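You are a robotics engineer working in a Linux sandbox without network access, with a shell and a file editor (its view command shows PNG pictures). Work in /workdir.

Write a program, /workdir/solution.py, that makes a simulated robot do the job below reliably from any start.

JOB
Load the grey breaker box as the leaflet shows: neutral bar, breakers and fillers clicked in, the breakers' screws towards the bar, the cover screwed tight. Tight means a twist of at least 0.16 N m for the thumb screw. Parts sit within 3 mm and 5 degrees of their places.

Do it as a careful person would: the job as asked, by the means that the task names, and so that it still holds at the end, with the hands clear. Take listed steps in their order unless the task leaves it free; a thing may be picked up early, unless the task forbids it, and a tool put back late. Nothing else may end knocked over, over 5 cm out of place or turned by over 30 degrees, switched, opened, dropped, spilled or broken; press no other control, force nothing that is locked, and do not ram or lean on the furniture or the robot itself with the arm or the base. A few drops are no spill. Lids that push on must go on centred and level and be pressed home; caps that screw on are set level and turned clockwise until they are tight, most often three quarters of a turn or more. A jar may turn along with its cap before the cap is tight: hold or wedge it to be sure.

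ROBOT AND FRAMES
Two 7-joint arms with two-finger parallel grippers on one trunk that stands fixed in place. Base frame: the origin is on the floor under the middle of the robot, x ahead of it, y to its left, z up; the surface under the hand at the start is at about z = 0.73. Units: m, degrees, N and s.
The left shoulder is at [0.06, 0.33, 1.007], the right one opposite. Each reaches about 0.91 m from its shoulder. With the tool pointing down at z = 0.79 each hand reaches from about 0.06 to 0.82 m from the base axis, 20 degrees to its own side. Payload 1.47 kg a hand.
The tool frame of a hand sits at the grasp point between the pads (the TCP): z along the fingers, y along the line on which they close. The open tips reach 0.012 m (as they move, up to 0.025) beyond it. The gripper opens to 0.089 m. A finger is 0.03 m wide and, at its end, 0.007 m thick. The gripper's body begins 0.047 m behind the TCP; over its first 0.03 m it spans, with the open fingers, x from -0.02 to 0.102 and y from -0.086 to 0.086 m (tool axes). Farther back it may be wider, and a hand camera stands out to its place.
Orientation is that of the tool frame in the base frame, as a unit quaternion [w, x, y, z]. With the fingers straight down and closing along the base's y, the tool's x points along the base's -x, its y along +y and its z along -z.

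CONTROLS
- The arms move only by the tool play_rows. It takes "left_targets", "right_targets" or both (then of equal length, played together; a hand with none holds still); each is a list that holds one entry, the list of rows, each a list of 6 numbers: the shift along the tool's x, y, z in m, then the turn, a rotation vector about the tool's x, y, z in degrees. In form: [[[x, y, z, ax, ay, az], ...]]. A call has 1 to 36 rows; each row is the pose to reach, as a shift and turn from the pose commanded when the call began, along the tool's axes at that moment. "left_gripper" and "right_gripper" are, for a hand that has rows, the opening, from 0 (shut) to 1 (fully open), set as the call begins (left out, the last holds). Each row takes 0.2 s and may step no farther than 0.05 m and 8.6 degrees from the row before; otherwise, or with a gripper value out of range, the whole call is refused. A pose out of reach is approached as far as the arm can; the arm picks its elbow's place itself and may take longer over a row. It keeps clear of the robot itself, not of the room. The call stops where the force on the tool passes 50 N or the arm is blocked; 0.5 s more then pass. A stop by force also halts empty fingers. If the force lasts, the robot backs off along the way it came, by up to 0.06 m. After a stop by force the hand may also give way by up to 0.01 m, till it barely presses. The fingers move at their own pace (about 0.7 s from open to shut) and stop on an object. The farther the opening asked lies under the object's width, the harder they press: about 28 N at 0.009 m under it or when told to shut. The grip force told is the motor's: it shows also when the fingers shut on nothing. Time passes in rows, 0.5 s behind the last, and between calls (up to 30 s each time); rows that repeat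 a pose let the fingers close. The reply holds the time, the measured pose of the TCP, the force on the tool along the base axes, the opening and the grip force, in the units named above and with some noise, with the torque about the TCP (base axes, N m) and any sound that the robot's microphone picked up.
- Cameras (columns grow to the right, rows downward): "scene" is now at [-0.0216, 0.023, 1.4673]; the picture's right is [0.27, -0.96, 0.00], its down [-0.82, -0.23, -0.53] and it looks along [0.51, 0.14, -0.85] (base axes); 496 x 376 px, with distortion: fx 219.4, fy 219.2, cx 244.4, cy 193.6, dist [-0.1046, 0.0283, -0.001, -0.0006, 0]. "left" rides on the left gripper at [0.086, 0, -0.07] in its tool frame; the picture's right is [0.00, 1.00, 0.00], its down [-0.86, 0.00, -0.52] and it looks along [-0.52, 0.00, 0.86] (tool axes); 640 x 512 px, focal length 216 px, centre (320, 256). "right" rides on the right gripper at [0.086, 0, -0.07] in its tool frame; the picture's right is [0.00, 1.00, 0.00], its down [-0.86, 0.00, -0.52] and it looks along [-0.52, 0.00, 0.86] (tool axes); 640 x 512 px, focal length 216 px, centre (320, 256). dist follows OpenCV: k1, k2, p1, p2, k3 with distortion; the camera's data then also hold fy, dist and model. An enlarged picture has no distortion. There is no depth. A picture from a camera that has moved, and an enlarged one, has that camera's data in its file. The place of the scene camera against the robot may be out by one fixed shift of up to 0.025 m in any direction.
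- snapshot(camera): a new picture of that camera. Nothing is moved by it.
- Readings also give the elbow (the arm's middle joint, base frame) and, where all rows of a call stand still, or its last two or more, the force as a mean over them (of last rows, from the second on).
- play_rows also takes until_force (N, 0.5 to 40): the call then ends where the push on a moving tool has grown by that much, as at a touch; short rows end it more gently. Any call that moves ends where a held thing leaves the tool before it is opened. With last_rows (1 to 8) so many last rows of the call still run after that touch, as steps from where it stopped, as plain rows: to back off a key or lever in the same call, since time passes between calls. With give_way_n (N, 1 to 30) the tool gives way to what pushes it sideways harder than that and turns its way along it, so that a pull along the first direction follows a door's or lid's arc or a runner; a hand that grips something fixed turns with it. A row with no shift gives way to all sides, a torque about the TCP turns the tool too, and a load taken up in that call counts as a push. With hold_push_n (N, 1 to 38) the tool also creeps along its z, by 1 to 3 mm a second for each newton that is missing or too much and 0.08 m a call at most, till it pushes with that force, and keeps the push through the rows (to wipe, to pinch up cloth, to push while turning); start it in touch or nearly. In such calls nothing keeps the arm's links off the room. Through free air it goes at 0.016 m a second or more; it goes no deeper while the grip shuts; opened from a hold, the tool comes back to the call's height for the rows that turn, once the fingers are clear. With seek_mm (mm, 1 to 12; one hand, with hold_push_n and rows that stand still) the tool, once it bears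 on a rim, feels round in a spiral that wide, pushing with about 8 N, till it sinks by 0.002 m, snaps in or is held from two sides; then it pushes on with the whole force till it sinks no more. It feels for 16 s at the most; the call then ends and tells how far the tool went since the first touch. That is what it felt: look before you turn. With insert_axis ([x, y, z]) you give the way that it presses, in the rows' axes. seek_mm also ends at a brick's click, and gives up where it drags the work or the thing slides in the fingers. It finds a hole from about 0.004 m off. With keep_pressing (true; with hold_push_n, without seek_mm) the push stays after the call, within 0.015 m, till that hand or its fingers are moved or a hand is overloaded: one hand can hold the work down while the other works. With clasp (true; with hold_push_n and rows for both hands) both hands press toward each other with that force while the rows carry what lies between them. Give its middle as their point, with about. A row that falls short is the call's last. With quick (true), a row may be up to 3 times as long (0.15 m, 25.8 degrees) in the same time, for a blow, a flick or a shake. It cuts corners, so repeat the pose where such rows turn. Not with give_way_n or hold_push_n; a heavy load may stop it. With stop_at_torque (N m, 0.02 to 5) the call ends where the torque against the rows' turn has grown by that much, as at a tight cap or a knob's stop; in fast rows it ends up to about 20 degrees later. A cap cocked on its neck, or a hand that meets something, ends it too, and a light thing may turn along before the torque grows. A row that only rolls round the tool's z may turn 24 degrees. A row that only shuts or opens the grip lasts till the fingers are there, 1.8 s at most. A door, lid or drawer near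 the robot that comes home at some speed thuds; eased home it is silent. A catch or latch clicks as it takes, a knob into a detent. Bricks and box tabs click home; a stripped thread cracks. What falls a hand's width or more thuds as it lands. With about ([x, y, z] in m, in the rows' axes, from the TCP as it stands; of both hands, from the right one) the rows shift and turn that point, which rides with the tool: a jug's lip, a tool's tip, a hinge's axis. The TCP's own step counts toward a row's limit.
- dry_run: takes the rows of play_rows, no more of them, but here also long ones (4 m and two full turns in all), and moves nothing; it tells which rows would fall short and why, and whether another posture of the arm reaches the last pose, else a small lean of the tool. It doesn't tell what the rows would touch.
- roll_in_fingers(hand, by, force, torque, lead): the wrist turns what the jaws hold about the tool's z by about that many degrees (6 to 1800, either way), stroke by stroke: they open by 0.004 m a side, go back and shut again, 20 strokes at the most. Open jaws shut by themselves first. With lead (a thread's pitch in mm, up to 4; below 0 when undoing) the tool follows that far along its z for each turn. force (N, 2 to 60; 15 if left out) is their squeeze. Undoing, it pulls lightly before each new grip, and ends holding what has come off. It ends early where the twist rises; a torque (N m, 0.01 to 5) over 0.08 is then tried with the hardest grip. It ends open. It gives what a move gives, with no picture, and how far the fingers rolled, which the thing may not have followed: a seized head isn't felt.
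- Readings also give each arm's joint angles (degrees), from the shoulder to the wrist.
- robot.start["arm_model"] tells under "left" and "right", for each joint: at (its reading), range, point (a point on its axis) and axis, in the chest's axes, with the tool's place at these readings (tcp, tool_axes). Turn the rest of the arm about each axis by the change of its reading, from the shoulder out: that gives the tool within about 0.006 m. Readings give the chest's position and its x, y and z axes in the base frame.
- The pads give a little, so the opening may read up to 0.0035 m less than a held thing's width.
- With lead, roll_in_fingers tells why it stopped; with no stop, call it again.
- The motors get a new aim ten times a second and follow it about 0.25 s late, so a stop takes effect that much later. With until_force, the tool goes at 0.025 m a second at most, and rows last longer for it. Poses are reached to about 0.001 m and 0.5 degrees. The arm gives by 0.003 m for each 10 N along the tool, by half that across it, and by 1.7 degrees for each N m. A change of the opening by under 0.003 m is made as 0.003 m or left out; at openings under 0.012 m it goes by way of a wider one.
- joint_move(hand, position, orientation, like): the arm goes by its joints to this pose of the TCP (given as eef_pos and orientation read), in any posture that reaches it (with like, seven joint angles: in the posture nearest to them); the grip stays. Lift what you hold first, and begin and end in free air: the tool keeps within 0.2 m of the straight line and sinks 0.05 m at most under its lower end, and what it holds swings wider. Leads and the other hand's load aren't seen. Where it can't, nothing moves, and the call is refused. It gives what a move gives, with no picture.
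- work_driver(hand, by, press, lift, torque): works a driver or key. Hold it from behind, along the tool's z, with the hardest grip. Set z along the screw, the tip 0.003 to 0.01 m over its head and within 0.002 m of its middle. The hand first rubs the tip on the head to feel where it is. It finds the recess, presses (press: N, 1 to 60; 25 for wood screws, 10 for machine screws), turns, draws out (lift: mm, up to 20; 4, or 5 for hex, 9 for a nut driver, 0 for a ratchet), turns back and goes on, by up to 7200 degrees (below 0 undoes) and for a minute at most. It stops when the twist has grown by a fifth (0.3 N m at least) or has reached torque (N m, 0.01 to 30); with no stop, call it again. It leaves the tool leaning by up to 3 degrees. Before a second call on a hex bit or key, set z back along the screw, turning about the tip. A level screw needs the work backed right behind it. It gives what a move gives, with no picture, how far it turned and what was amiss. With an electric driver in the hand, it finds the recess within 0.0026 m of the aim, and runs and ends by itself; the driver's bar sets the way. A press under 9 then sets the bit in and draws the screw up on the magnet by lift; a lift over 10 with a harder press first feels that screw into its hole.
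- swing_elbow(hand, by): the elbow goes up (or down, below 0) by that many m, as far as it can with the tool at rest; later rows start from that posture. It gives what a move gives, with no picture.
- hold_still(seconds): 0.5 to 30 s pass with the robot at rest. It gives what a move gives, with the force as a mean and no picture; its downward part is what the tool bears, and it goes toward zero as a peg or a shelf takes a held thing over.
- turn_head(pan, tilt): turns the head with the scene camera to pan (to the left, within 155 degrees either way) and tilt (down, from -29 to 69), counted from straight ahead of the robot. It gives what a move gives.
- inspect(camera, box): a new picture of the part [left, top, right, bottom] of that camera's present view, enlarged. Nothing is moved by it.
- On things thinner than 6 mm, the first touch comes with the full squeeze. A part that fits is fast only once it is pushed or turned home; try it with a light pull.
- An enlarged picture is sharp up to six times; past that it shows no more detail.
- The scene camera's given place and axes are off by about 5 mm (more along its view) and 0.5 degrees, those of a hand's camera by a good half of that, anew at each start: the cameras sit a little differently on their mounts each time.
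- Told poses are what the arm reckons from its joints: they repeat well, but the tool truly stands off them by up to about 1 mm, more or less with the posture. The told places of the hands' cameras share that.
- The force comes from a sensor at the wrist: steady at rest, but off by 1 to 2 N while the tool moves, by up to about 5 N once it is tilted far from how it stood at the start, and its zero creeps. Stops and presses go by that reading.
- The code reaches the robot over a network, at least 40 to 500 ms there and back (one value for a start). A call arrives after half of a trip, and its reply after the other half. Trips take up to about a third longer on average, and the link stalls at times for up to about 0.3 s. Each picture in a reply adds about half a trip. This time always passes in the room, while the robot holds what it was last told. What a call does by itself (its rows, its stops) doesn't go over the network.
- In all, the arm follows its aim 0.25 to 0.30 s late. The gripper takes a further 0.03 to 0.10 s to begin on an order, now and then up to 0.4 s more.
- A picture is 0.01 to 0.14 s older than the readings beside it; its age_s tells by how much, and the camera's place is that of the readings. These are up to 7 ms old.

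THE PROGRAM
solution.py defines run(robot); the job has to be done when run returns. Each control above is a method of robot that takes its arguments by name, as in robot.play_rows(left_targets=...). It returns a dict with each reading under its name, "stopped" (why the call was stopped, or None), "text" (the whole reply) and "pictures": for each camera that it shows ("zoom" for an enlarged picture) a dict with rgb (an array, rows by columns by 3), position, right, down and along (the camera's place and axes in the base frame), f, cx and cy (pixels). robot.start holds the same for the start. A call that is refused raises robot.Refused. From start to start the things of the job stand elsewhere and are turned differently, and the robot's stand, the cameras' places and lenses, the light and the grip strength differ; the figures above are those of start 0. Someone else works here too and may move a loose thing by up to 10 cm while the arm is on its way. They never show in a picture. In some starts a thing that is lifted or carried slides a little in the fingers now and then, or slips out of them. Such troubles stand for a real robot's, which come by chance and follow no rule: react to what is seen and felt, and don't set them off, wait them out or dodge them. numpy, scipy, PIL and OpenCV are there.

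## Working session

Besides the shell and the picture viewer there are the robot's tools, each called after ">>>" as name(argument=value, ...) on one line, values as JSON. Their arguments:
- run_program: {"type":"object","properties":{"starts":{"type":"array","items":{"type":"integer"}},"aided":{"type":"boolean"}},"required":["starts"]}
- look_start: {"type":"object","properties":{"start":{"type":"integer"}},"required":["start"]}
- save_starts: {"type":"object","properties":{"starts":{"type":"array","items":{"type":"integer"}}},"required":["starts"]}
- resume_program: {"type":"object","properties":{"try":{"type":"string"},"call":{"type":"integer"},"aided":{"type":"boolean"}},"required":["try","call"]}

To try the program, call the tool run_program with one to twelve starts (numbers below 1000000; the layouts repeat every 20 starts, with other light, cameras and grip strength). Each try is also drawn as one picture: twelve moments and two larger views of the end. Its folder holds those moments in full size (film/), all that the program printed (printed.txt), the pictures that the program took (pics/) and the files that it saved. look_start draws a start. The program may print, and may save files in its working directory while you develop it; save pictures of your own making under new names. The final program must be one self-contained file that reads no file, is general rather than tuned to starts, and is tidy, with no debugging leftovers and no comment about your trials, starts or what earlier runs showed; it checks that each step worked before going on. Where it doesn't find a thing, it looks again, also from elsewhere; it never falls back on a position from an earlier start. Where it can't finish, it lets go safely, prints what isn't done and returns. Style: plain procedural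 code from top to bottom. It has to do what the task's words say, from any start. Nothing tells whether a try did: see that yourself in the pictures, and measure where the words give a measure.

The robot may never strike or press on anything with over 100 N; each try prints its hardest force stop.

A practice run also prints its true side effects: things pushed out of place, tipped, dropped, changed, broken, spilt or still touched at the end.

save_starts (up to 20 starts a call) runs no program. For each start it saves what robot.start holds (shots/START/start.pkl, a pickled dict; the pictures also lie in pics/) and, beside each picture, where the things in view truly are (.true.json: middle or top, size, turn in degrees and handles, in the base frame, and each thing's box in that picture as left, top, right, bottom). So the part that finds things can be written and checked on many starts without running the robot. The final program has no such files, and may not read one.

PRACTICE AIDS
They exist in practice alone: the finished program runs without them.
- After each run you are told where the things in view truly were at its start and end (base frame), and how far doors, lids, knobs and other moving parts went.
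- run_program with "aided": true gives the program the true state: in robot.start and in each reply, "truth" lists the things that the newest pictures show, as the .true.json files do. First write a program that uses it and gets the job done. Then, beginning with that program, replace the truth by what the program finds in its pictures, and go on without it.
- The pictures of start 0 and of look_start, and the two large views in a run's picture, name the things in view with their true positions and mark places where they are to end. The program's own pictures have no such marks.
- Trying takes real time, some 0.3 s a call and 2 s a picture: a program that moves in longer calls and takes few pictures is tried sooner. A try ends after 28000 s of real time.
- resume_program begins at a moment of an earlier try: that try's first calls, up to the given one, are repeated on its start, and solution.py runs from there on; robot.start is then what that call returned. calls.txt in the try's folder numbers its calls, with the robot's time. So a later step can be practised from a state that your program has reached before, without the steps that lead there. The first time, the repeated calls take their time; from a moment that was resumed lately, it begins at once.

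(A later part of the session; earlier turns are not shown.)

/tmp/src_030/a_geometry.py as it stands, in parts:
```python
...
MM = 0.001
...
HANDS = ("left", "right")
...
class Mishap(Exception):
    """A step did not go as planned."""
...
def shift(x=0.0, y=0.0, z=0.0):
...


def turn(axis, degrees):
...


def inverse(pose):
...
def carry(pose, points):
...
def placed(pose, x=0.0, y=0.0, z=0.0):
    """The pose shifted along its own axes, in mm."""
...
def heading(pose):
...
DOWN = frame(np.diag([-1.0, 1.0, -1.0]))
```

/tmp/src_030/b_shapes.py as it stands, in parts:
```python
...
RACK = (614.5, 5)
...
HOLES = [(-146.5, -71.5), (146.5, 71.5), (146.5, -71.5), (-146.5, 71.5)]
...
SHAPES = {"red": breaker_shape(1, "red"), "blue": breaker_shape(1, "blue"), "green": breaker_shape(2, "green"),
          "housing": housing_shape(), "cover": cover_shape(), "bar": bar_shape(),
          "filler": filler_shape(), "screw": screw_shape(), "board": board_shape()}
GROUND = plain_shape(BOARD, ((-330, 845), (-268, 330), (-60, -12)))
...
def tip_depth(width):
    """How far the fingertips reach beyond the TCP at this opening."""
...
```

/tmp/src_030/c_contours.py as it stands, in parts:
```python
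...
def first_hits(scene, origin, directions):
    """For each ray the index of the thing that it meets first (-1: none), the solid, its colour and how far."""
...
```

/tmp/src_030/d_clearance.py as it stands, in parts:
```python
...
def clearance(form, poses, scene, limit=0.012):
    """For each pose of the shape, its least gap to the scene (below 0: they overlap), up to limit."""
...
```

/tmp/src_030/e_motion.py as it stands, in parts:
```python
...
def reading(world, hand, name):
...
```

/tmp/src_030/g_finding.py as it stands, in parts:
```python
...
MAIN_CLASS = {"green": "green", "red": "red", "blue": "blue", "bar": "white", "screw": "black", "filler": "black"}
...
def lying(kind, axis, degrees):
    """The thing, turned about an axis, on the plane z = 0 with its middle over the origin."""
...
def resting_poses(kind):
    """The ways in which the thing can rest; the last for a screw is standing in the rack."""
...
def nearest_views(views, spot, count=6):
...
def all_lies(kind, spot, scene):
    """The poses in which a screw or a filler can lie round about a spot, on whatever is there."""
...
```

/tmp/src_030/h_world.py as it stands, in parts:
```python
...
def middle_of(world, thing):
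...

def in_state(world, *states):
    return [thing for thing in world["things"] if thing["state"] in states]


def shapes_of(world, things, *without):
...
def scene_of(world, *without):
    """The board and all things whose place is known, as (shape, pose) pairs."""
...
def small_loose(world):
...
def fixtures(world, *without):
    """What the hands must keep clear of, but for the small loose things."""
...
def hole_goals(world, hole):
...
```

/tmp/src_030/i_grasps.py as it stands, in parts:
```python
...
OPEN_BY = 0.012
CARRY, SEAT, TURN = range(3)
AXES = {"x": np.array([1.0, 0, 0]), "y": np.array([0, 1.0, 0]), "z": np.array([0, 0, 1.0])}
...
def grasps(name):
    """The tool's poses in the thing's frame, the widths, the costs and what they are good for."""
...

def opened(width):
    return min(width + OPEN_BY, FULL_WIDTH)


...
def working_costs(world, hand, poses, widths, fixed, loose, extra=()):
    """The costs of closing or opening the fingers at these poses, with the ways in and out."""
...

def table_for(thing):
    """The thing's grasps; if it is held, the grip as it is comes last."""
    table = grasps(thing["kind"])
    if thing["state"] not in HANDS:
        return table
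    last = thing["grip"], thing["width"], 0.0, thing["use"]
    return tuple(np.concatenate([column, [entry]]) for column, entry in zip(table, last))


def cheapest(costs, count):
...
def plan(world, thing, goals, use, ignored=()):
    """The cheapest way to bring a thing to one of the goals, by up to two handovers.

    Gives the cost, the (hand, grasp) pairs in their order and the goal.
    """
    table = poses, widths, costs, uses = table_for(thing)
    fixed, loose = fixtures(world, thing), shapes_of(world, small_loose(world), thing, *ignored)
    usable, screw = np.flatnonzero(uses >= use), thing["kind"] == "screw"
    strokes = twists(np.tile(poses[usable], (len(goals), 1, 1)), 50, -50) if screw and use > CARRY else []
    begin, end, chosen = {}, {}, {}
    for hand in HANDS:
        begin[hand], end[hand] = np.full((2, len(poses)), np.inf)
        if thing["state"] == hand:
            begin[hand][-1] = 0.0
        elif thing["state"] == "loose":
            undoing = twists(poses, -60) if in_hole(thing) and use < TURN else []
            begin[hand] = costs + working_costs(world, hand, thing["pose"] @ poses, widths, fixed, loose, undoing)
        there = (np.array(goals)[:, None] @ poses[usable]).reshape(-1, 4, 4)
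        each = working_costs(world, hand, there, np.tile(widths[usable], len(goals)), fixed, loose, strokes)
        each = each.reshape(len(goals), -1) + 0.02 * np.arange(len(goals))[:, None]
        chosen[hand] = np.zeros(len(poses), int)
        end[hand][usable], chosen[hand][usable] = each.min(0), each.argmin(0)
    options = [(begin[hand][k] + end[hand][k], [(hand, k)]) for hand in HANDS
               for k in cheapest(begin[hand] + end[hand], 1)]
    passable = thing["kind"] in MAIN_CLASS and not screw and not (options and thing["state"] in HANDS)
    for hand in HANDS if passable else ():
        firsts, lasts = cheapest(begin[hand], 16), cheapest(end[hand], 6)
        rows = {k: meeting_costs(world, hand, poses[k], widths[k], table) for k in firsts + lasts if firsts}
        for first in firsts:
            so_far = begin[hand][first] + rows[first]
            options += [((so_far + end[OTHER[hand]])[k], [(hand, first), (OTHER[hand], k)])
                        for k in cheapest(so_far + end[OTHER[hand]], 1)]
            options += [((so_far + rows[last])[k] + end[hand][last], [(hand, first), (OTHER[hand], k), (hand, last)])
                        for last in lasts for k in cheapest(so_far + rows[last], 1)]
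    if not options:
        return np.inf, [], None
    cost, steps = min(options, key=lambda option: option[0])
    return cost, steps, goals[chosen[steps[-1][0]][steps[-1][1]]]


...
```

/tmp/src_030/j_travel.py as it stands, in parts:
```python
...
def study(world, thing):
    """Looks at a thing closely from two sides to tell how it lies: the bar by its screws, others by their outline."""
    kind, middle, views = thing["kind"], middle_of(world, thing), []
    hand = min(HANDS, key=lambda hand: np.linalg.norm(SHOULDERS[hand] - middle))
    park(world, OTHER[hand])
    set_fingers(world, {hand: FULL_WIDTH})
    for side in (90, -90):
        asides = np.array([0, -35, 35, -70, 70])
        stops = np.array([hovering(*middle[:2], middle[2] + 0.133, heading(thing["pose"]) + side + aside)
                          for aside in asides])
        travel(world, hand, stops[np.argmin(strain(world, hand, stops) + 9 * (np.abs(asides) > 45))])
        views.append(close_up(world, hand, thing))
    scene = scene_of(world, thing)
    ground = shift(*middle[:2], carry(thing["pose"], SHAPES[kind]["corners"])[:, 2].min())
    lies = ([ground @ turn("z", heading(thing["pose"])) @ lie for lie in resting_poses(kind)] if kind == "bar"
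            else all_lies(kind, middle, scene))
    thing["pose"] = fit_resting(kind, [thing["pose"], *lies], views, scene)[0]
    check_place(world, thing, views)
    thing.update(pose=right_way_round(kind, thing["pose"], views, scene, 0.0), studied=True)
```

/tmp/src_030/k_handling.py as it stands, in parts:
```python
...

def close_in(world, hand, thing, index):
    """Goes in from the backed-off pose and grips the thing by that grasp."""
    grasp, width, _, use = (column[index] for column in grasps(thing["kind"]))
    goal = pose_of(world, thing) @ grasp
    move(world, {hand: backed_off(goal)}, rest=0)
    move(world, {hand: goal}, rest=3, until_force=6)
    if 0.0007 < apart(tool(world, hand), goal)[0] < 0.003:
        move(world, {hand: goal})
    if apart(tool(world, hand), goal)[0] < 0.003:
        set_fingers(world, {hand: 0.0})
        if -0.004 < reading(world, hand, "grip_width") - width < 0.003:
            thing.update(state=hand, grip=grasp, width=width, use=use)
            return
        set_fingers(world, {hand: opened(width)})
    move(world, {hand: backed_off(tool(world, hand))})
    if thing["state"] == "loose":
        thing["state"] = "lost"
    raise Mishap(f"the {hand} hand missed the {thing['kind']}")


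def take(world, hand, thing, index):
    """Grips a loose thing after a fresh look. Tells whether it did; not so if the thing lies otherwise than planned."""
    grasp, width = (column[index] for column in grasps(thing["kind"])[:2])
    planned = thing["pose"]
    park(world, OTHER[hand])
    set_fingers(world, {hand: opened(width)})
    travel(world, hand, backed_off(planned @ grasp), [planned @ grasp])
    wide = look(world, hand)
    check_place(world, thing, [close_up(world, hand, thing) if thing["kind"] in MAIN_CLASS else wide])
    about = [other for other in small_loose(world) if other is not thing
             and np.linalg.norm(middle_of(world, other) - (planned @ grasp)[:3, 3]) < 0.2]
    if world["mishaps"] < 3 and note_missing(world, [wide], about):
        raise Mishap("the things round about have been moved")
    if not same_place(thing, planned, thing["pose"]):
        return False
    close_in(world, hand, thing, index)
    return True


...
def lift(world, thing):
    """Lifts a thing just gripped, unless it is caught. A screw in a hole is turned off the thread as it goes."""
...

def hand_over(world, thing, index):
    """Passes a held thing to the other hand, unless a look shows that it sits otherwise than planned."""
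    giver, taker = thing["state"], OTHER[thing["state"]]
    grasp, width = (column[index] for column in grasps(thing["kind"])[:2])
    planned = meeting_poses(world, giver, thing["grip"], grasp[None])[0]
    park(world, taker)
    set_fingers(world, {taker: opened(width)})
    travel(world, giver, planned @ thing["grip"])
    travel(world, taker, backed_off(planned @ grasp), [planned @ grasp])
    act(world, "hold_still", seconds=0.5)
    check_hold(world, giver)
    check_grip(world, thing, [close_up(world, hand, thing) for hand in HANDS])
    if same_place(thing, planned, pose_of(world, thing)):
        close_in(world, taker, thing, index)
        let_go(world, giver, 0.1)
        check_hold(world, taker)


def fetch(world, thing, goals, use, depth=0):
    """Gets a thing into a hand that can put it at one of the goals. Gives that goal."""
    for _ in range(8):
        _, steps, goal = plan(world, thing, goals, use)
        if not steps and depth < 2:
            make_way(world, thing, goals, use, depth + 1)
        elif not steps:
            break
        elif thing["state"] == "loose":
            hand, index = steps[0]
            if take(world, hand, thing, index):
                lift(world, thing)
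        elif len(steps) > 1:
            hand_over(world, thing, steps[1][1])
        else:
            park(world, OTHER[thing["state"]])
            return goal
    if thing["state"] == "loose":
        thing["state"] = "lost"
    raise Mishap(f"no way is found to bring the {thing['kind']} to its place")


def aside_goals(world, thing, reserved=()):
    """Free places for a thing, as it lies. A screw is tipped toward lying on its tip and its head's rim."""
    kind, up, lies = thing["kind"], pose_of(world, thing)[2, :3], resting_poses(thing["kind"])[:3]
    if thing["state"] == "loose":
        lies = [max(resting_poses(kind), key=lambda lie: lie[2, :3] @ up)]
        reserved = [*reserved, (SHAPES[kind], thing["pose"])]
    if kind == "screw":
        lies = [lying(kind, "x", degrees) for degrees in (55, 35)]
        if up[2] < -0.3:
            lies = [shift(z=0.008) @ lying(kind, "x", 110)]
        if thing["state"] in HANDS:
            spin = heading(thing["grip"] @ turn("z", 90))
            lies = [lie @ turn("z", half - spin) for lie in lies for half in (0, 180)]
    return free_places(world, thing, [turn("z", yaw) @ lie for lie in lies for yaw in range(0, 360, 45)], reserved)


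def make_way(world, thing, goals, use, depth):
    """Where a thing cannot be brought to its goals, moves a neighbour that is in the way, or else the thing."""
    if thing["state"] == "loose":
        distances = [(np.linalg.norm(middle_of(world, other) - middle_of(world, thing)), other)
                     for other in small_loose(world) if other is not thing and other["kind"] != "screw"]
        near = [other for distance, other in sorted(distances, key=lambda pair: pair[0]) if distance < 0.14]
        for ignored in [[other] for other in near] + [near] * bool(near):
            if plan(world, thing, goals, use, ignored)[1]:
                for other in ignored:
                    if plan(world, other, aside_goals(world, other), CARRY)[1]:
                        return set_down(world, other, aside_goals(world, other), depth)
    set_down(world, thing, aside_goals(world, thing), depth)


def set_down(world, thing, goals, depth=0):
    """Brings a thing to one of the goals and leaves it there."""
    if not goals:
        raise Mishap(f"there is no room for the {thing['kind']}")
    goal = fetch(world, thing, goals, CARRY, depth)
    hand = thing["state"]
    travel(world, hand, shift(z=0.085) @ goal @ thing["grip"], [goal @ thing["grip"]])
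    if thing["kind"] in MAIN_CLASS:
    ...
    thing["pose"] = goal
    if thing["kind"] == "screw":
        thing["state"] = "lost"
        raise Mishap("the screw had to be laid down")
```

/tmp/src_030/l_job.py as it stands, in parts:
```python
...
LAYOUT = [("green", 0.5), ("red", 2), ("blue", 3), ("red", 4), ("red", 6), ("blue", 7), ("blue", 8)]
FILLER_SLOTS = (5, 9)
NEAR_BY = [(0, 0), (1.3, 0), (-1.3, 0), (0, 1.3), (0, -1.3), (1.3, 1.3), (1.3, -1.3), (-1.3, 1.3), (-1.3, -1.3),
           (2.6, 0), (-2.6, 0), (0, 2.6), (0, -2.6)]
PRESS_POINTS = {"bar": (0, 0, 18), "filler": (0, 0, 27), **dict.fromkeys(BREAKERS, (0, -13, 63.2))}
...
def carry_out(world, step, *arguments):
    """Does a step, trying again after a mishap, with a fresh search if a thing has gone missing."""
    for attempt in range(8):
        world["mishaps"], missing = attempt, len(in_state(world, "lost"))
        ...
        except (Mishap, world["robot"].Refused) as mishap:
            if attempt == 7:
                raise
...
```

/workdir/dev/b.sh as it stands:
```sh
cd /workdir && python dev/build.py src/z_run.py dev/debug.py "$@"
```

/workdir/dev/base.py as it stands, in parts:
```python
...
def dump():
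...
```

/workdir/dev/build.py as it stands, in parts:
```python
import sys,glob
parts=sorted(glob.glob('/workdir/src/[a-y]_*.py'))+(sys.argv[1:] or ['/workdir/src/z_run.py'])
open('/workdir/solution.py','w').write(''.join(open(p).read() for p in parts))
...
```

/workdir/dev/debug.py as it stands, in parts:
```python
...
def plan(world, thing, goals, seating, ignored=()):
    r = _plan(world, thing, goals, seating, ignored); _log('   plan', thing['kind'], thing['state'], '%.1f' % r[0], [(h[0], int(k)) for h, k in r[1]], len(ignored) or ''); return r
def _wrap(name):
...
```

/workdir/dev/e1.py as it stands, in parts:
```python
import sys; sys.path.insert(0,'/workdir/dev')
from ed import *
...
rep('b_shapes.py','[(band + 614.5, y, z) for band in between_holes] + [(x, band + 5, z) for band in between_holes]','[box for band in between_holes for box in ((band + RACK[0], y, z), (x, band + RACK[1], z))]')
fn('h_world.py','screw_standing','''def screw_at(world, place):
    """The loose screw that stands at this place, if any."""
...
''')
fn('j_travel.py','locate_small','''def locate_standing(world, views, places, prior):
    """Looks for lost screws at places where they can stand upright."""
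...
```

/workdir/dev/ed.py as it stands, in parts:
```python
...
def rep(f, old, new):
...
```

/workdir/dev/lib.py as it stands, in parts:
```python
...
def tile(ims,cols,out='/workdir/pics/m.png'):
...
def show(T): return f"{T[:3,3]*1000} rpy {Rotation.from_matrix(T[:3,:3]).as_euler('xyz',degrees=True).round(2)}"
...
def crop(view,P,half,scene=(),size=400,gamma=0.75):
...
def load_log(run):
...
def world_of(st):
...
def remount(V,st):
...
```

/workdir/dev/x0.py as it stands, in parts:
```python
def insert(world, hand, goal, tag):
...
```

View /workdir/runs/030_start73/film.png

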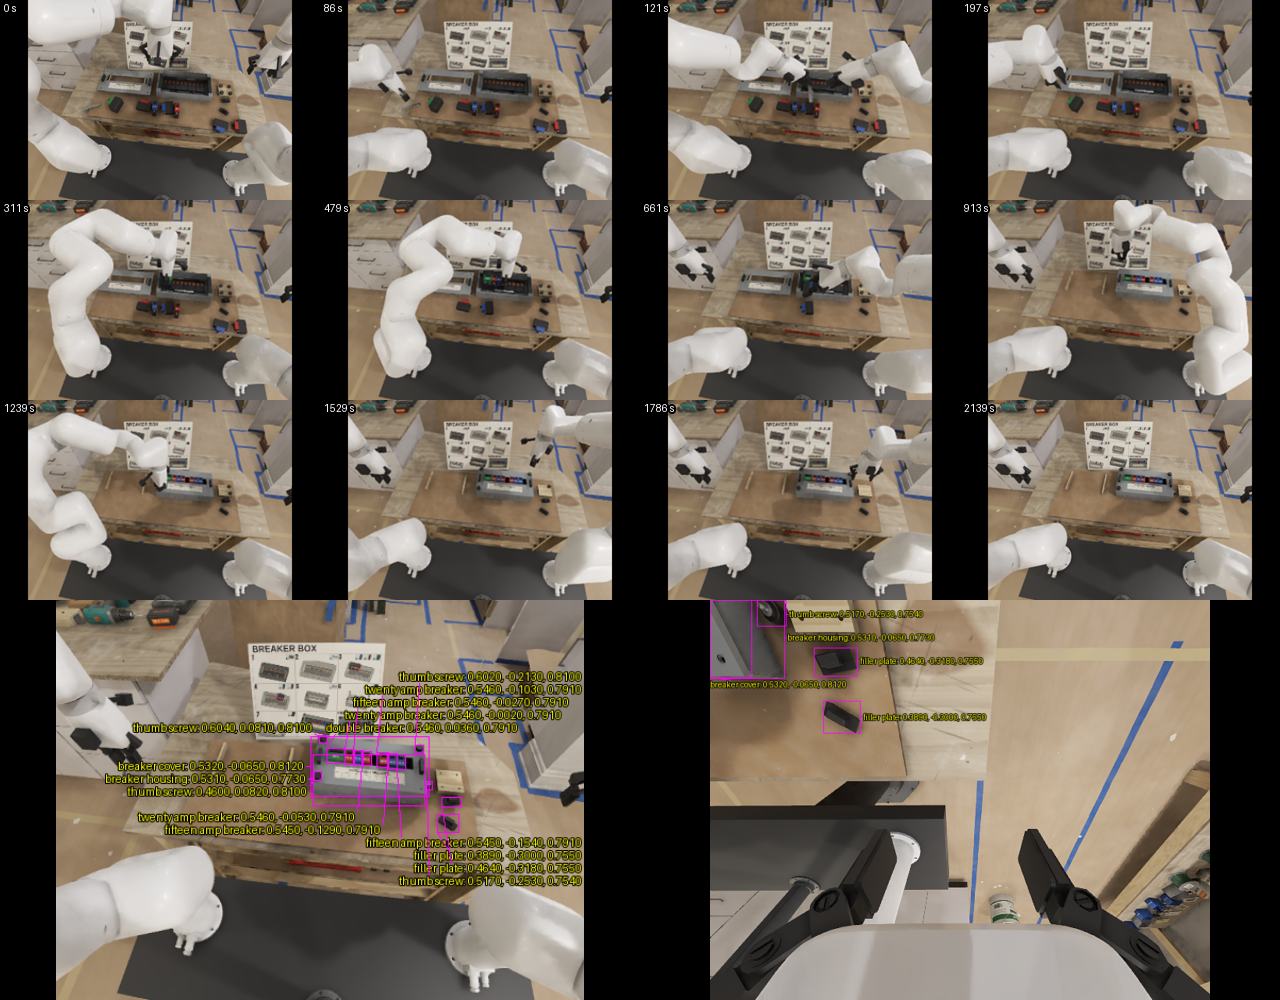

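```bash
cd /workdir; for f in runs/02[1-9]_start*/debug.txt runs/030*/debug.txt; do grep -B3 '!!!!.*slipped' $f | sed 's/q\[[^]]*\]//g; s/play //; s/, /,/g; s/   */ /g' | cut -c1-140 | sed "s|^|$(echo $f | cut -c6-16) |"; done | grep -v -- '--$' | tail -64
```

```text
021_start55 1273.3 #591 r [407.5,179.5,861.4] F[0.6,-0.4,-0.3] w22.0 
021_start55 1275.0 #592 r [411.1,181.5,853.9] F[0.3,-0.2,-0.3] w22.0 
021_start55 1276.5 #593 r [411.4,181.7,853.1] F[0.5,-2.3,3.9] w0.0 STOP stopped in row 4 (right hand): the force on the tool changed by as much as was a
021_start55 1276.5 !!!! the screw has slipped out of the right hand
021_start56  867.4 #487 r [527.0,77.5,859.2] F[0.6,-0.2,0.3] w22.5 
021_start56  868.9 #488 r [524.0,77.6,854.0] F[0.4,-0.2,0.0] w22.5 
021_start56  870.4 #489 r [523.5,79.2,851.2] F[-0.3,0.6,2.4] w0.0 STOP stopped in row 5 (right hand): the force on the tool changed by as much as was as
021_start56  870.4 !!!! the screw has slipped out of the right hand
021_start59  311.7 #187 r [355.1,24.8,813.6] F[-0.1,0.2,-0.5] w43.9 
021_start59  313.7 #188 r [355.2,25.0,821.0] F[-0.1,0.3,-1.5] w43.9 
021_start59  314.8 #189 r [354.7,24.6,898.9] F[-0.1,0.1,-0.6] w0.0 STOP stopped in row 4 (right hand): the held thing left the tool; the commanded pose 
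021_start59  314.8 !!!! the blue has slipped out of the right hand
027_start62  602.1 dry right hand would fall short: row 14,15,16 (row 14: joint 7 at its end (1 is at the shoulder); short by 0.003 m and 76.0 degrees; 
027_start62  602.1 dry right hand would fall short: row 15,16,17 (row 15: joint 7 at its end (1 is at the shoulder); short by 0.007 m and 76.0 degrees; 
027_start62  606.3 #361 r [331.2,-500.9,1001.9] F[0.2,-0.1,0.1] w23.2 heard: thud STOP stopped in row 17 (right hand): the held thing left the tool; the
027_start62  606.3 !!!! the blue has slipped out of the right hand
027_start65  849.0 #441 r [465.3,-212.9,762.1] F[-0.5,-0.4,0.0] w74.8 
027_start65  851.8 #442 r [465.6,-212.9,770.3] F[-0.5,-0.5,-1.1] w74.8 
027_start65  853.4 #443 r [464.6,-213.0,846.8] F[-0.8,-0.7,0.0] w8.8 STOP stopped in row 5 (right hand): the held thing left the tool; the commanded pos
027_start65  853.4 !!!! the blue has slipped out of the right hand
027_start66 1036.2 #493 r [524.2,-290.6,873.9] F[0.1,0.2,-0.5] w22.8 
027_start66 1036.2 plan screw right 0.8 [('r',84)] 
027_start66 1037.8 #495 r [616.1,-226.2,906.1] F[0.1,0.1,-0.1] w0.0 STOP stopped in row 4 (right hand): the held thing left the tool; the commanded pose
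027_start66 1037.8 !!!! the screw has slipped out of the right hand
029_start66 1570.3 #649 r [553.4,-301.5,874.9] F[0.0,0.1,-1.0] w24.0 
029_start66 1570.3 plan screw right 1.2 [('r',84)] 
029_start66 1573.3 #651 r [546.6,-251.3,896.7] F[0.1,0.1,-0.8] w0.0 heard: thud STOP stopped in row 9 (right hand): the held thing left the tool; the co
029_start66 1573.3 !!!! the screw has slipped out of the right hand
030_start70  217.6 #101 r [339.0,339.4,781.5] F[0.7,-0.9,0.0] w74.9 
030_start70  220.5 #102 r [339.3,339.4,789.4] F[0.0,-0.6,-2.5] w74.9 
030_start70  222.4 #103 r [339.1,338.4,867.2] F[0.7,-0.2,-0.1] w0.0 STOP stopped in row 4 (right hand): the held thing left the tool; the commanded pose
030_start70  222.4 !!!! the green has slipped out of the right hand
030_start73  172.6 #87 r [348.3,299.1,781.5] F[-2.1,-0.6,1.3] w75.2 
030_start73  175.2 #88 r [348.5,299.1,789.3] F[-0.1,0.0,-2.6] w74.8 
030_start73  176.6 #89 r [348.8,298.3,866.1] F[-0.1,0.0,-0.2] w2.8 STOP stopped in row 4 (right hand): the held thing left the tool; the commanded pose 
030_start73  176.6 !!!! the green has slipped out of the right hand
030_start73 1547.1 #678 r [560.8,-346.1,873.7] F[0.2,-0.1,-0.8] w22.8 
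030_start73 1547.1 plan screw right 0.0 [('r',84)] 
030_start73 1548.9 #680 r [482.9,-243.7,913.9] F[0.0,0.0,-1.2] w0.0 STOP stopped in row 4 (right hand): the held thing left the tool; the commanded pose
030_start73 1548.9 !!!! the screw has slipped out of the right hand
030_start76  515.2 #293 l [421.7,93.8,898.8] F[0.1,0.1,-1.4] w43.9 
030_start76  515.2 plan blue left 0.0 [('l',104)] 
030_start76  517.8 #295 l [421.9,28.9,898.8] F[-0.3,0.2,-0.1] w0.0 STOP stopped in row 4 (left hand): the held thing left the tool; the commanded pose i
030_start76  517.8 !!!! the blue has slipped out of the left hand
```

```bash
cd /workdir; grep -n '!!!!' runs/030_start7[34]/debug.txt | head -5; cat src/e_motion.py
```

```text
runs/030_start73/debug.txt:77: 176.6 !!!! the green has slipped out of the right hand
runs/030_start73/debug.txt:479: 817.1 !!!! the blue does not go into its seat
runs/030_start73/debug.txt:690:1548.9 !!!! the screw has slipped out of the right hand
runs/030_start73/debug.txt:742:1626.1 !!!! no way is found to bring the screw to its place
runs/030_start73/debug.txt:793:1710.6 !!!! no way is found to bring the screw to its place


# ---------------------------------------------------------------- moving the arms

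SHOULDERS = {"left": np.array([0.06, 0.33, 1.007]), "right": np.array([0.06, -0.33, 1.007])}
FULL_WIDTH = 0.0888


def act(world, control, **arguments):
    reply = getattr(world["robot"], control)(**arguments)
    world["readings"].update(reply)
    heard = reply["text"].partition("heard:")[2].partition("\n")[0]
    world["snaps"] += heard.count("snap")
    world["pops"] += heard.count("pop")
    return reply


def reading(world, hand, name):
    return np.array(world["readings"][f"{hand}_{name}"])


def tool(world, hand):
    axes = Rotation.from_quat(reading(world, hand, "orientation"), scalar_first=True).as_matrix()
    return frame(axes, reading(world, hand, "eef_pos"))


def wrist_state(hand, poses):
    """About how far the arm is stretched (m) and how its last joint stands (degrees) at these poses."""
    axis = poses[..., :3, 2]
    out = poses[..., :3, 3] - 0.247 * axis - SHOULDERS[hand]
    across = unit(out - (out * axis).sum(-1, keepdims=True) * axis)
    roll = np.arctan2((across * poses[..., :3, 1]).sum(-1), (across * poses[..., :3, 0]).sum(-1))
    return np.linalg.norm(out - 0.076 * across, axis=-1), (SIDE[hand] * np.degrees(roll) + 185) % 360 - 180


def leaning(direction):
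    """The least turn that takes the downward direction to this one."""
    axis = np.cross((0.0, 0.0, -1.0), direction)
    return Rotation.from_rotvec(unit(axis) * np.arctan2(np.linalg.norm(axis), -direction[2])).as_matrix()


def way(start, goal, roll=0.0, step=0.045):
    """Poses along the straight line; the tool rolls the way round that comes nearest to roll."""
    swings = [leaning(pose[:3, 2]) for pose in (start, goal)]
    first, last = (heading(swing.T @ pose[:3, :3] @ DOWN[:3, :3]) for swing, pose in zip(swings, (start, goal)))
    roll += (last - first - roll + 180) % 360 - 180
    swing = rotation_vector(swings[0].T @ swings[1])
    count = int(np.ceil(max(np.linalg.norm(goal[:3, 3] - start[:3, 3]) / step,
                            np.hypot(1.3 * np.degrees(np.linalg.norm(swing)), roll) / 7.5, 1)))
    return [frame(swings[0] @ Rotation.from_rotvec(share * swing).as_matrix(),
                  start[:3, 3] + share * (goal[:3, 3] - start[:3, 3])) @ turn("z", first + share * roll) @ DOWN
            for share in np.arange(1, count + 1) / count]


def roll_to(world, hand, goal):
    """About how far the tool must roll to reach the goal within the range of its last joint."""
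    return SIDE[hand] * (wrist_state(hand, goal)[1] - reading(world, hand, "joint angles")[6])


def rows_for(start, poses):
    steps = inverse(start) @ np.array(poses)
    return [np.hstack([steps[:, :3, 3], np.degrees(rotation_vector(steps[:, :3, :3]))]).round(5).tolist()]


def follow(world, ways, rest=2, **options):
    """Plays the poses given for one hand or both, with some rows of rest. Gives the last reply."""
    length = max(len(poses) for poses in ways.values()) + rest
    ways = {hand: poses + poses[-1:] * (length - len(poses)) for hand, poses in ways.items()}
    for part in np.array_split(np.arange(length), (length + 21) // 22):
        rows = {f"{hand}_targets": rows_for(tool(world, hand), poses[part[0]:part[-1] + 1])
                for hand, poses in ways.items()}
        reply = act(world, "play_rows", **rows, **options)
        if reply["stopped"]:
            break
    return reply


def move(world, goals, step=0.045, **options):
    """Moves one hand or both straight to their goals."""
    return follow(world, {hand: way(tool(world, hand), goal, roll_to(world, hand, goal), step)
                          for hand, goal in goals.items()}, **options)


def set_fingers(world, widths):
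    orders = {f"{hand}_gripper": float(np.clip(width / FULL_WIDTH, 0, 1)) for hand, width in widths.items()}
    return act(world, "play_rows", **{f"{hand}_targets": [[[0.0] * 6] * 3] for hand in widths}, **orders)
```

```bash
cd /workdir; sed -n 690,745p runs/030_start73/debug.txt | grep -v '#' | cut -c1-200; cat > dev/t38.py <<'E'
from lib import *
V,marks,final=load_log('030_start73'); remount(V,marks[0][2])
vs=[v for v in V if 680<v['call']<760]
print([(v['id'],v['call'],round(v['f'])) for v in vs])
st=[v for v in vs if v['f']>300][-1]['state']; w=world_of(st)
t=[t for t in w['things'] if t['kind']=='screw' and t['state']=='loose'][0]
print(show(t['pose']),t['pose'][:3,2], middle_of(w,t))
P=middle_of(w,t)
near=nearest_views(vs,P,8)
tile([crop(v,P,0.05,[(SHAPES['screw'],t['pose'])],size=320) for v in near],4)
E
cd dev; python t38.py
```

```text
1548.9 !!!! the screw has slipped out of the right hand
1548.9 SEARCH
1558.7     dry right hand would fall short: row 13, 14, 15, 16, 17, 18, 19, 20 (row 13: joint 2, 7 at its end (1 is at the shoulder); short by 0.002 m and 101.0 degrees; another posture of the arm rea
1558.7     dry right hand would fall short: row 13, 14, 15, 16, 17, 18, 19, 20 (row 13: joint 2, 7 at its end (1 is at the shoulder); short by 0.002 m and 101.0 degrees; another posture of the arm rea
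1558.7     dry right hand would fall short: row 13, 14, 15, 16, 17, 18, 19, 20 (row 13: joint 2, 7 at its end (1 is at the shoulder); short by 0.001 m and 106.0 degrees; another posture of the arm rea
1558.7     dry right hand would fall short: row 14, 15, 16, 17, 18, 19, 20, 21 (row 14: joint 7 at its end (1 is at the shoulder); short by 0.001 m and 95.0 degrees; another posture of the arm reaches
1558.7     dry right hand would fall short: row 13, 14, 15, 16 (row 13: joint 7 at its end (1 is at the shoulder); short by 0.002 m and 107.0 degrees; another posture of the arm reaches the last pose)
1558.7     dry right hand would fall short: row 13, 14, 15, 16 (row 13: joint 7 at its end (1 is at the shoulder); short by 0.002 m and 107.0 degrees; another posture of the arm reaches the last pose)
1558.7     dry right hand would fall short: row 13, 14, 15, 16, 17 (row 13: joint 7 at its end (1 is at the shoulder); short by 0.001 m and 113.0 degrees; another posture of the arm reaches the last p
1558.7     dry right hand would fall short: row 14, 15, 16, 17, 18 (row 14: joint 7 at its end (1 is at the shoulder); short by 0.001 m and 104.0 degrees; another posture of the arm reaches the last p
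1596.7 SCREW_IN (146.5, -71.5)
1596.7 STUDY screw [516.8, -252.9, 766.5] [180.0, 0.0, -60.0]
1610.8     dry right hand would fall short: row 25, 26, 27, 28 (row 25: joint 7 at its end (1 is at the shoulder); short by 0.0 m and 28.0 degrees; another posture of the arm reaches the last pose)
1610.8     dry right hand would fall short: row 25, 26, 27, 28, 29 (row 25: joint 7 at its end (1 is at the shoulder); short by 0.001 m and 27.0 degrees; another posture of the arm reaches the last po
1610.8     dry right hand would fall short: row 14, 15, 16 (row 14: joint 7 at its end (1 is at the shoulder); short by 0.001 m and 20.0 degrees; another posture of the arm reaches the last pose)
1610.8     dry right hand would fall short: row 14, 15, 16, 17 (row 14: joint 7 at its end (1 is at the shoulder); short by 0.001 m and 25.0 degrees; another posture of the arm reaches the last pose)
1626.1    plan screw loose inf [] 
1626.1 HOLD_OVER screw [516.8, -252.8, 766.5] [-180.0, -0.0, -96.0]
1626.1    plan screw loose inf [] 
1626.1 MAKE_WAY screw [516.8, -252.8, 766.5] [-180.0, -0.0, -96.0] 1 1
1626.1    plan screw loose inf [] 1
1626.1    plan screw loose inf [] 1
1626.1    plan screw loose inf [] 2
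1626.1 SET_DOWN screw [516.8, -252.8, 766.5] [-180.0, -0.0, -96.0] 1
1626.1    plan screw loose inf [] 
1626.1 MAKE_WAY screw [516.8, -252.8, 766.5] [-180.0, -0.0, -96.0] 0 2
1626.1    plan screw loose inf [] 1
1626.1    plan screw loose inf [] 1
1626.1    plan screw loose inf [] 2
1626.1 SET_DOWN screw [516.8, -252.8, 766.5] [-180.0, -0.0, -96.0] 2
1626.1    plan screw loose inf [] 
1626.1 !!!! no way is found to bring the screw to its place
1626.1 SEARCH
[(111, 686, 216), (112, 698, 216), (113, 701, 216), (114, 704, 216), (115, 708, 216), (116, 709, 216), (117, 711, 216), (118, 712, 216), (119, 714, 216), (120, 715, 216), (121, 717, 216), (122, 718, 216), (123, 720, 216), (124, 721, 216), (125, 723, 216), (126, 724, 216), (127, 737, 1257), (128, 741, 1257), (129, 747, 216), (130, 759, 216)]
[ 516.7675 -252.8931  766.5024] rpy [180.     0.   -59.96] [-0.  0. -1.] [ 0.5168 -0.2529  0.7543]
```

View /workdir/pics/m.png

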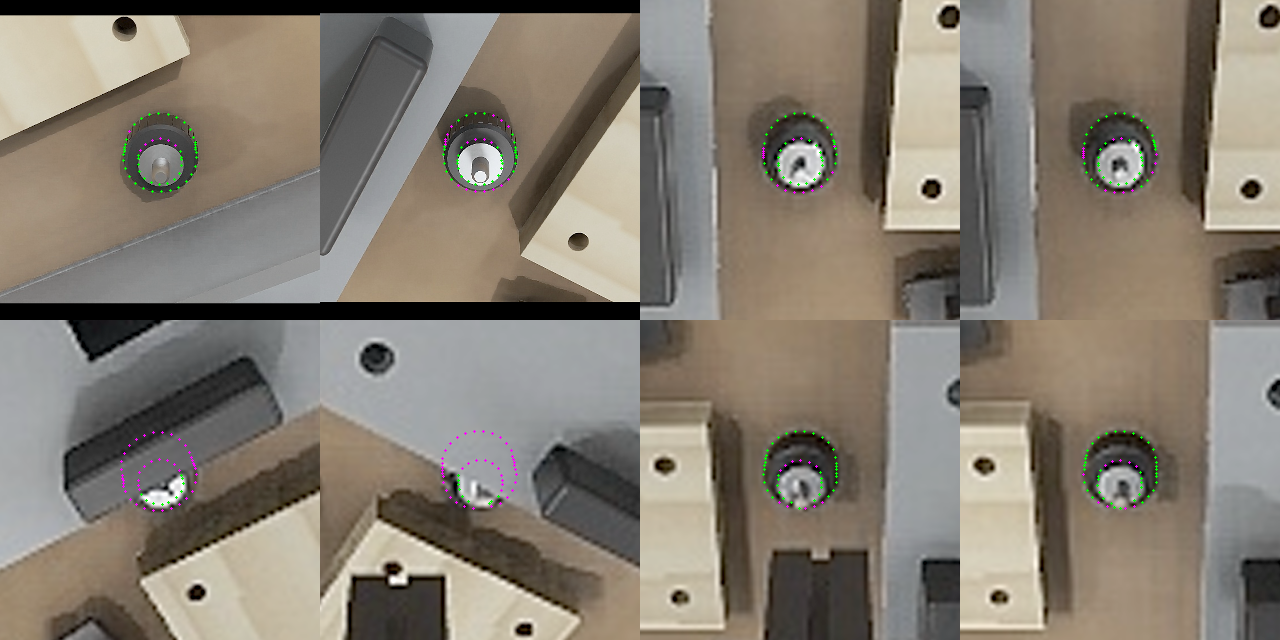

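```bash
cd /workdir; cat > dev/t39.py <<'E'
from lib import *
from multiprocessing import Pool
def landings(w,t,n,seed):
    rng=np.random.default_rng(seed); scene=scene_of(w,t)+[(GROUND,w['board'])]; out=[]
    rack=carry(w['board'],(RACK[0]*MM,RACK[1]*MM,0))
    while len(out)<n:
        hole=hole_goals(w,HOLES[rng.integers(4)])[0][:3,3]
        d=hole-rack; d[2]=0; d/=np.linalg.norm(d)
        p=rack+d*rng.uniform(0,0.13)+np.r_[rng.normal(0,0.035,2),0]
        above=np.array([*p[:2],1.2]); z=1.2-first_hits(scene,above,np.array([[0,0,-1.]]))[3][0]
        if not (min(abs(z-h) for h in (0.73,0.742,0.762,0.807))<0.002): continue
        lie=rng.choice([55,90,180],p=[.5,.25,.25])
        P=shift(*p[:2],z)@turn('z',rng.uniform(0,360))@lying('screw','x',lie)
        if clearance(SHAPES['screw'],shift(z=0.006)@P,scene)[0]<-0.0015: continue
        out.append((lie,round(z,2),P))
    return out
def one(a):
    r,mi,n=a
    V,marks,final=load_log(r); m=[m for m in marks if m[0]=='screw_in'][mi]; w=world_of(m[2]); w['barred']={h:[] for h in HANDS}
    t=[t for t in w['things'] if t['kind']=='screw' and t['state']=='loose'][0]; res=[]
    for lie,z,P in landings(w,t,n,1):
        t['pose']=P; how='none'
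        if plan(w,t,hole_goals(w,w['free holes'][0]),SEAT)[1]: how='direct'
        elif (g:=aside_goals(w,t)) and plan(w,t,g,CARRY)[1]: how='aside'
        elif 'rescue_ok' in globals() and rescue_ok(w,t): how='rescue'
        res.append((r,lie,z,how,carry(inverse(w['housing']['pose']),middle_of(w,t))*1000,P))
    return res
if __name__=='__main__':
    R=sum(Pool(2).map(one,[('030_start73',3,50),('030_start76',0,50),('030_start72',1,50),('030_start79',2,50),('030_start75',0,50),('030_start74',1,50)]),[])
    import collections
    C=collections.Counter((x[2],int(x[1]),x[3]) for x in R)
    for z in sorted({k[0] for k in C}):
        for lie in (55,90,180): print(z,lie,{k[2]:v for k,v in C.items() if k[:2]==(z,lie)})
    print(collections.Counter(x[3] for x in R))
    pickle.dump(R,open('/tmp/R.pkl','wb'))
E
cd dev; time OMP_NUM_THREADS=1 python t39.py
```

```text
0.73 55 {'none': 3}
0.73 90 {'none': 3}
0.73 180 {'none': 2, 'aside': 1}
0.74 55 {'none': 72, 'direct': 8, 'aside': 11}
0.74 90 {'none': 22, 'aside': 4}
0.74 180 {'none': 13, 'aside': 1}
0.76 55 {'direct': 10, 'aside': 14, 'none': 18}
0.76 90 {'aside': 7, 'none': 17}
0.76 180 {'none': 20, 'aside': 8}
0.81 55 {'direct': 26, 'aside': 7, 'none': 6}
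0.81 90 {'none': 9, 'aside': 8}
0.81 180 {'aside': 6, 'none': 4}
Counter({'none': 189, 'aside': 67, 'direct': 44})
real	3m5.081s
user	6m1.984s
sys	0m3.305s
```

```bash
cd /workdir; cat > dev/t40.py <<'E'
from lib import *
import collections
R=pickle.load(open('/tmp/R.pkl','rb')); MI={'030_start73':3,'030_start76':0,'030_start72':1,'030_start79':2,'030_start75':0,'030_start74':1}
W={}
for r,mi in MI.items():
    V,marks,final=load_log(r); W[r]=world_of([m for m in marks if m[0]=='screw_in'][mi][2]); W[r]['barred']={h:[] for h in HANDS}
pickle.dump(W,open('/tmp/W.pkl','wb'))
C=collections.Counter()
poses,widths,costs,uses=grasps('screw')
for r,lie,z,how,hp,P in R:
    if how!='none': continue
    w=W[r]; t=[t for t in w['things'] if t['kind']=='screw' and t['state']=='loose'][0]; t['pose']=P
    fixed,loose=fixtures(w,t),shapes_of(w,small_loose(w),t)
    n=lambda f,l: sum(np.isfinite(working_costs(w,h,P@poses,widths,f,l)).sum() for h in HANDS)
    why='end' if n(fixed,loose) else 'loose' if n(fixed,[]) else 'housing' if n(fixed[:3],[]) else 'rack' if n(fixed[:1],[]) else 'ground' if n([],[]) else 'reach'
    C[z,int(lie),why]+=1
for k in sorted(C): print(k,C[k])
E
cd dev; time python t40.py
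```

```text
(np.float64(0.73), 55, 'ground') 1
(np.float64(0.73), 55, 'rack') 2
(np.float64(0.73), 90, 'ground') 1
(np.float64(0.73), 90, 'reach') 2
(np.float64(0.73), 180, 'housing') 1
(np.float64(0.73), 180, 'rack') 1
(np.float64(0.74), 55, 'housing') 30
(np.float64(0.74), 55, 'loose') 4
(np.float64(0.74), 55, 'rack') 38
(np.float64(0.74), 90, 'housing') 5
(np.float64(0.74), 90, 'rack') 17
(np.float64(0.74), 180, 'end') 3
(np.float64(0.74), 180, 'housing') 6
(np.float64(0.74), 180, 'loose') 1
(np.float64(0.74), 180, 'rack') 3
(np.float64(0.76), 55, 'end') 1
(np.float64(0.76), 55, 'housing') 8
(np.float64(0.76), 55, 'loose') 9
(np.float64(0.76), 90, 'housing') 6
(np.float64(0.76), 90, 'loose') 11
(np.float64(0.76), 180, 'end') 12
(np.float64(0.76), 180, 'housing') 3
(np.float64(0.76), 180, 'loose') 5
(np.float64(0.81), 55, 'housing') 6
(np.float64(0.81), 90, 'housing') 8
(np.float64(0.81), 90, 'reach') 1
(np.float64(0.81), 180, 'end') 4
real	0m9.301s
user	0m9.328s
sys	0m0.120s
```

```bash
cd /workdir; cat > dev/e2.py <<'E'
import sys; sys.path.insert(0,'/workdir/dev')
from ed import *
rep('i_grasps.py','CARRY, SEAT, TURN = range(3)','PINCH, CARRY, SEAT, TURN = range(4)')
rep('i_grasps.py','''def opened(width):''','''def pinches(thing):
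    """Rough grasps from all sides on a thing as it lies. It may turn as the fingers close."""
    form, pose, found = SHAPES[thing["kind"]], thing["pose"], []
    bulk = carry(pose, np.average(form["box middles"], 0, form["box halves"].prod(1)))
    for yaw in range(0, 360, 15):
        start = inverse(pose) @ shift(*bulk) @ turn("z", yaw)
        spread = carry(inverse(start), form["corners"])[:, 1]
        width = np.ptp(spread)
        for tilt, aside, depth in itertools.product(range(-40, 41, 10), (-9, 0, 9), (3, 6, 9)):
            tip = placed(start @ turn("y", tilt) @ DOWN, aside, 0, depth)
            found.append((tip @ shift(0, spread.min() + width / 2, -tip_depth(width)), width,
                          300 * width + abs(aside) / 6 - depth / 3 if width < 0.08 else np.inf, PINCH))
    return tuple(np.array(column) for column in zip(*found))


def row_of(table, index):
    return tuple(column[index] for column in table)


def opened(width):''')
rep('i_grasps.py','''    return cost, steps, goals[chosen[steps[-1][0]][steps[-1][1]]]
''','''    return cost, [(hand, row_of(table, k)) for hand, k in steps], goals[chosen[steps[-1][0]][steps[-1][1]]]


def plan_pinch(world, thing):
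    """The hand and the grasp with which a loose thing is best pinched, if there is any."""
    table = poses, widths, costs, _ = pinches(thing)
    fixed, loose = fixtures(world, thing), shapes_of(world, small_loose(world), thing)
    totals = [costs + working_costs(world, hand, thing["pose"] @ poses, widths, fixed, loose) for hand in HANDS]
    return [(HANDS[k // len(costs)], row_of(table, k % len(costs))) for k in cheapest(np.concatenate(totals), 1)]
''')
rep('i_grasps.py','''    table = poses, widths, costs, uses = table_for(thing)
    fixed, loose = fixtures(world, thing), shapes_of(world, small_loose(world), thing, *ignored)
    usable, screw = np.flatnonzero(uses >= use), thing["kind"] == "screw"
''','''    table = poses, widths, costs, uses = table_for(thing)
    fixed, loose = fixtures(world, thing), shapes_of(world, small_loose(world), thing, *ignored)
    usable, screw = np.flatnonzero(np.maximum(uses, CARRY) >= use), thing["kind"] == "screw"
''')
rep('i_grasps.py','''    passable = thing["kind"] in MAIN_CLASS and not screw and not (options and thing["state"] in HANDS)
''','''    passable = (thing["kind"] in MAIN_CLASS and not screw and not pinched(thing)
                and not (options and thing["state"] in HANDS))
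''')
rep('i_grasps.py','''def table_for(thing):''','''def pinched(thing):
    return thing["state"] in HANDS and thing["use"] == PINCH


def table_for(thing):''')
rep('k_handling.py','''def close_in(world, hand, thing, index):
    """Goes in from the backed-off pose and grips the thing by that grasp."""
    grasp, width, _, use = (column[index] for column in grasps(thing["kind"]))
''','''def close_in(world, hand, thing, row):
    """Goes in from the backed-off pose and grips the thing by a grasp, given as a row of its table."""
    grasp, width, _, use = row
''')
rep('k_handling.py','''        if -0.004 < reading(world, hand, "grip_width") - width < 0.003:
            thing.update(state=hand, grip=grasp, width=width, use=use)
''','''        felt = float(reading(world, hand, "grip_width"))
        if (width / 2 if use == PINCH else width - 0.004) < felt < width + 0.003:
            thing.update(state=hand, grip=grasp, width=felt if use == PINCH else width, use=use)
''')
rep('k_handling.py','def take(world, hand, thing, index):','def take(world, hand, thing, row):')
rep('k_handling.py','''    grasp, width = (column[index] for column in grasps(thing["kind"])[:2])
    planned = thing["pose"]
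''','''    (grasp, width, _, _), planned = row, thing["pose"]
''')
rep('k_handling.py','    close_in(world, hand, thing, index)\n    return True','    close_in(world, hand, thing, row)\n    return True')
rep('k_handling.py','def hand_over(world, thing, index):','def hand_over(world, thing, row):')
rep('k_handling.py','''    grasp, width = (column[index] for column in grasps(thing["kind"])[:2])
    planned = meeting''','''    grasp, width, _, _ = row
    planned = meeting''')
rep('k_handling.py','close_in(world, taker, thing, index)','close_in(world, taker, thing, row)')
rep('k_handling.py','''            hand, index = steps[0]
            if take(world, hand, thing, index):
''','''            if take(world, steps[0][0], thing, steps[0][1]):
''')
rep('k_handling.py','''    if kind == "screw":
        lies = [lying(kind, "x", degrees) for degrees in (55, 35)]
        if up[2] < -0.3:
            lies = [shift(z=0.008) @ lying(kind, "x", 110)]
        if thing["state"] in HANDS:
            spin = heading(thing["grip"] @ turn("z", 90))
            lies = [lie @ turn("z", half - spin) for lie in lies for half in (0, 180)]
''','''    if pinched(thing):
        lies = [thing["lie"]]
    elif kind == "screw":
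        lies, spins = [lying(kind, "x", degrees) for degrees in (55, 35)], [0]
        if up[2] < -0.3:
            lies, spins = [shift(z=0.008) @ lying(kind, "x", 110)], range(0, 180, 30)
        if thing["state"] in HANDS:
            spins = np.array([0, 180]) - heading(thing["grip"] @ turn("z", 90))
        lies = [lie @ turn("z", spin) for lie in lies for spin in spins]
''')
rep('k_handling.py','''    """Where a thing cannot be brought to its goals, moves a neighbour that is in the way, or else the thing."""''',
'''    """Where a thing cannot be brought to its goals, moves a neighbour that is in the way, or else the thing.

    A thing that lies too cramped for a proper grip is pinched any way round.
    """''')
rep('k_handling.py','''                        return set_down(world, other, aside_goals(world, other), depth)
''','''                        return set_down(world, other, aside_goals(world, other), depth)
        if not plan(world, thing, aside_goals(world, thing), CARRY)[1]:
            for hand, row in plan_pinch(world, thing):
                thing["lie"] = inverse(ground_under(thing)) @ thing["pose"]
                if not take(world, hand, thing, row):
                    return None
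                lift(world, thing)
''')
rep('k_handling.py','''    set_down(world, thing, aside_goals(world, thing), depth)


def set_down''','''    return set_down(world, thing, aside_goals(world, thing), depth)


def set_down''')
rep('k_handling.py','''    if thing["kind"] == "screw":
        thing["state"] = "lost"
        raise Mishap("the screw had to be laid down")''','''    if thing["kind"] == "screw" or thing["use"] == PINCH:
        thing.update(fell=middle_of(world, thing), state="lost")
        raise Mishap(f"the {thing['kind']} had to be laid down")''')
rep('h_world.py','''def in_state(''','''def ground_under(thing):
    """The place under a loose thing's middle, at the height of its lowest point."""
    form, pose = SHAPES[thing["kind"]], thing["pose"]
    return shift(*carry(pose, form["middle"])[:2], carry(pose, form["corners"])[:, 2].min())


def in_state(''')
rep('j_travel.py','''    ground = shift(*middle[:2], carry(thing["pose"], SHAPES[kind]["corners"])[:, 2].min())
    lies = ([ground @ turn("z", heading(thing["pose"])) @ lie for lie in resting_poses(kind)] if kind == "bar"
            else all_lies(kind, middle, scene))
''','''    ground = ground_under(thing) @ turn("z", heading(thing["pose"]))
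    lies = [ground @ lie for lie in resting_poses(kind)] if kind == "bar" else all_lies(kind, middle, scene)
''')
rep('z_run.py','''    for attempt in range(8):''','''    for attempt in range(ATTEMPTS):''') if 'for attempt in range(8)' in open('/workdir/src/z_run.py').read() else rep('l_job.py','''    for attempt in range(8):''','''    for attempt in range(ATTEMPTS):''')
rep('l_job.py','if attempt == 7:','if attempt == ATTEMPTS - 1:')
rep('l_job.py','FILLER_SLOTS = (5, 9)\n','FILLER_SLOTS = (5, 9)\nATTEMPTS = 12\n')
E
python dev/e2.py; sed -i 's/\[(h\[0\], int(k)) for h, k in r\[1\]\]/[(h[0], round(k[1] * 1000), int(k[3])) for h, k in r[1]]/' dev/debug.py
grep -n "index\|use=\|\"use\"" src/[i-z]_*.py | cut -c1-150
python - <<'E'
import re
p='/workdir/dev/t39.py'; s=open(p).read()
s=s.replace("elif 'rescue_ok' in globals() and rescue_ok(w,t): how='rescue'","""elif (st:=plan_pinch(w,t)):
            h,row=st[0]; t['lie']=inverse(ground_under(t))@P; t.update(state=h,grip=row[0],width=row[1],use=PINCH)
            how='pinch' if plan(w,t,aside_goals(w,t),CARRY)[1] else 'pinch-noend'; t['state']='loose'""")
open(p,'w').write(s)
E
cd dev; time OMP_NUM_THREADS=1 python t39.py
```

```text
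src/i_grasps.py:10:def family(closing, between, approaches, depth, laterals, tilts, cost=0.0, use=CARRY):
src/i_grasps.py:31:    return (family("y", span(22), "-z", -48.5, (-6, 6), (0,), use=SEAT)
src/i_grasps.py:47:        found = (family("y", span(5), "-z", -5, (-12, 0, 12), (0,), use=SEAT)
src/i_grasps.py:52:        found = (family("y", span(13.9), "-z", -19.5, (0,), (0,), use=SEAT)
src/i_grasps.py:60:        found = (family(*head, "-z", -14.5, (0,), (0,), use=TURN) + family(*head, "-z", -8, (0,), (-27, 27), 4.0, SEAT)
src/i_grasps.py:89:def row_of(table, index):
src/i_grasps.py:90:    return tuple(column[index] for column in table)
src/i_grasps.py:168:    return thing["state"] in HANDS and thing["use"] == PINCH
src/i_grasps.py:176:    last = thing["grip"], thing["width"], 0.0, thing["use"]
src/i_grasps.py:181:    return [index for index in np.argsort(costs)[:count] if np.isfinite(costs[index])]
src/j_travel.py:117:        move(world, {hand: poses[HANDS.index(hand)] for hand in hands}, rest=3)
src/k_handling.py:30:            thing.update(state=hand, grip=grasp, width=felt if use == PINCH else width, use=use)
src/k_handling.py:185:    if thing["kind"] == "screw" or thing["use"] == PINCH:
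src/l_job.py:124:    for index in np.argsort(distances):
src/l_job.py:126:            press_home(world, clipped_things(world)[index])
src/l_job.py:220:        cover.update(state="left", grip=grips["left"], width=0.05, use=CARRY)
0.73 55 {'pinch': 1, 'none': 2}
0.73 90 {'none': 3}
0.73 180 {'none': 2, 'aside': 1}
0.74 55 {'pinch': 69, 'direct': 8, 'aside': 11, 'none': 3}
0.74 90 {'pinch': 20, 'aside': 4, 'none': 2}
0.74 180 {'pinch': 10, 'aside': 3, 'none': 1}
0.76 55 {'direct': 10, 'aside': 14, 'pinch': 18}
0.76 90 {'aside': 7, 'pinch': 17}
0.76 180 {'aside': 18, 'none': 2, 'pinch': 8}
0.81 55 {'direct': 26, 'aside': 7, 'none': 2, 'pinch': 4}
0.81 90 {'pinch': 9, 'aside': 8}
0.81 180 {'aside': 8, 'pinch': 2}
Counter({'pinch': 158, 'aside': 81, 'direct': 44, 'none': 17})
real	5m10.794s
user	9m33.607s
sys	0m11.687s
```

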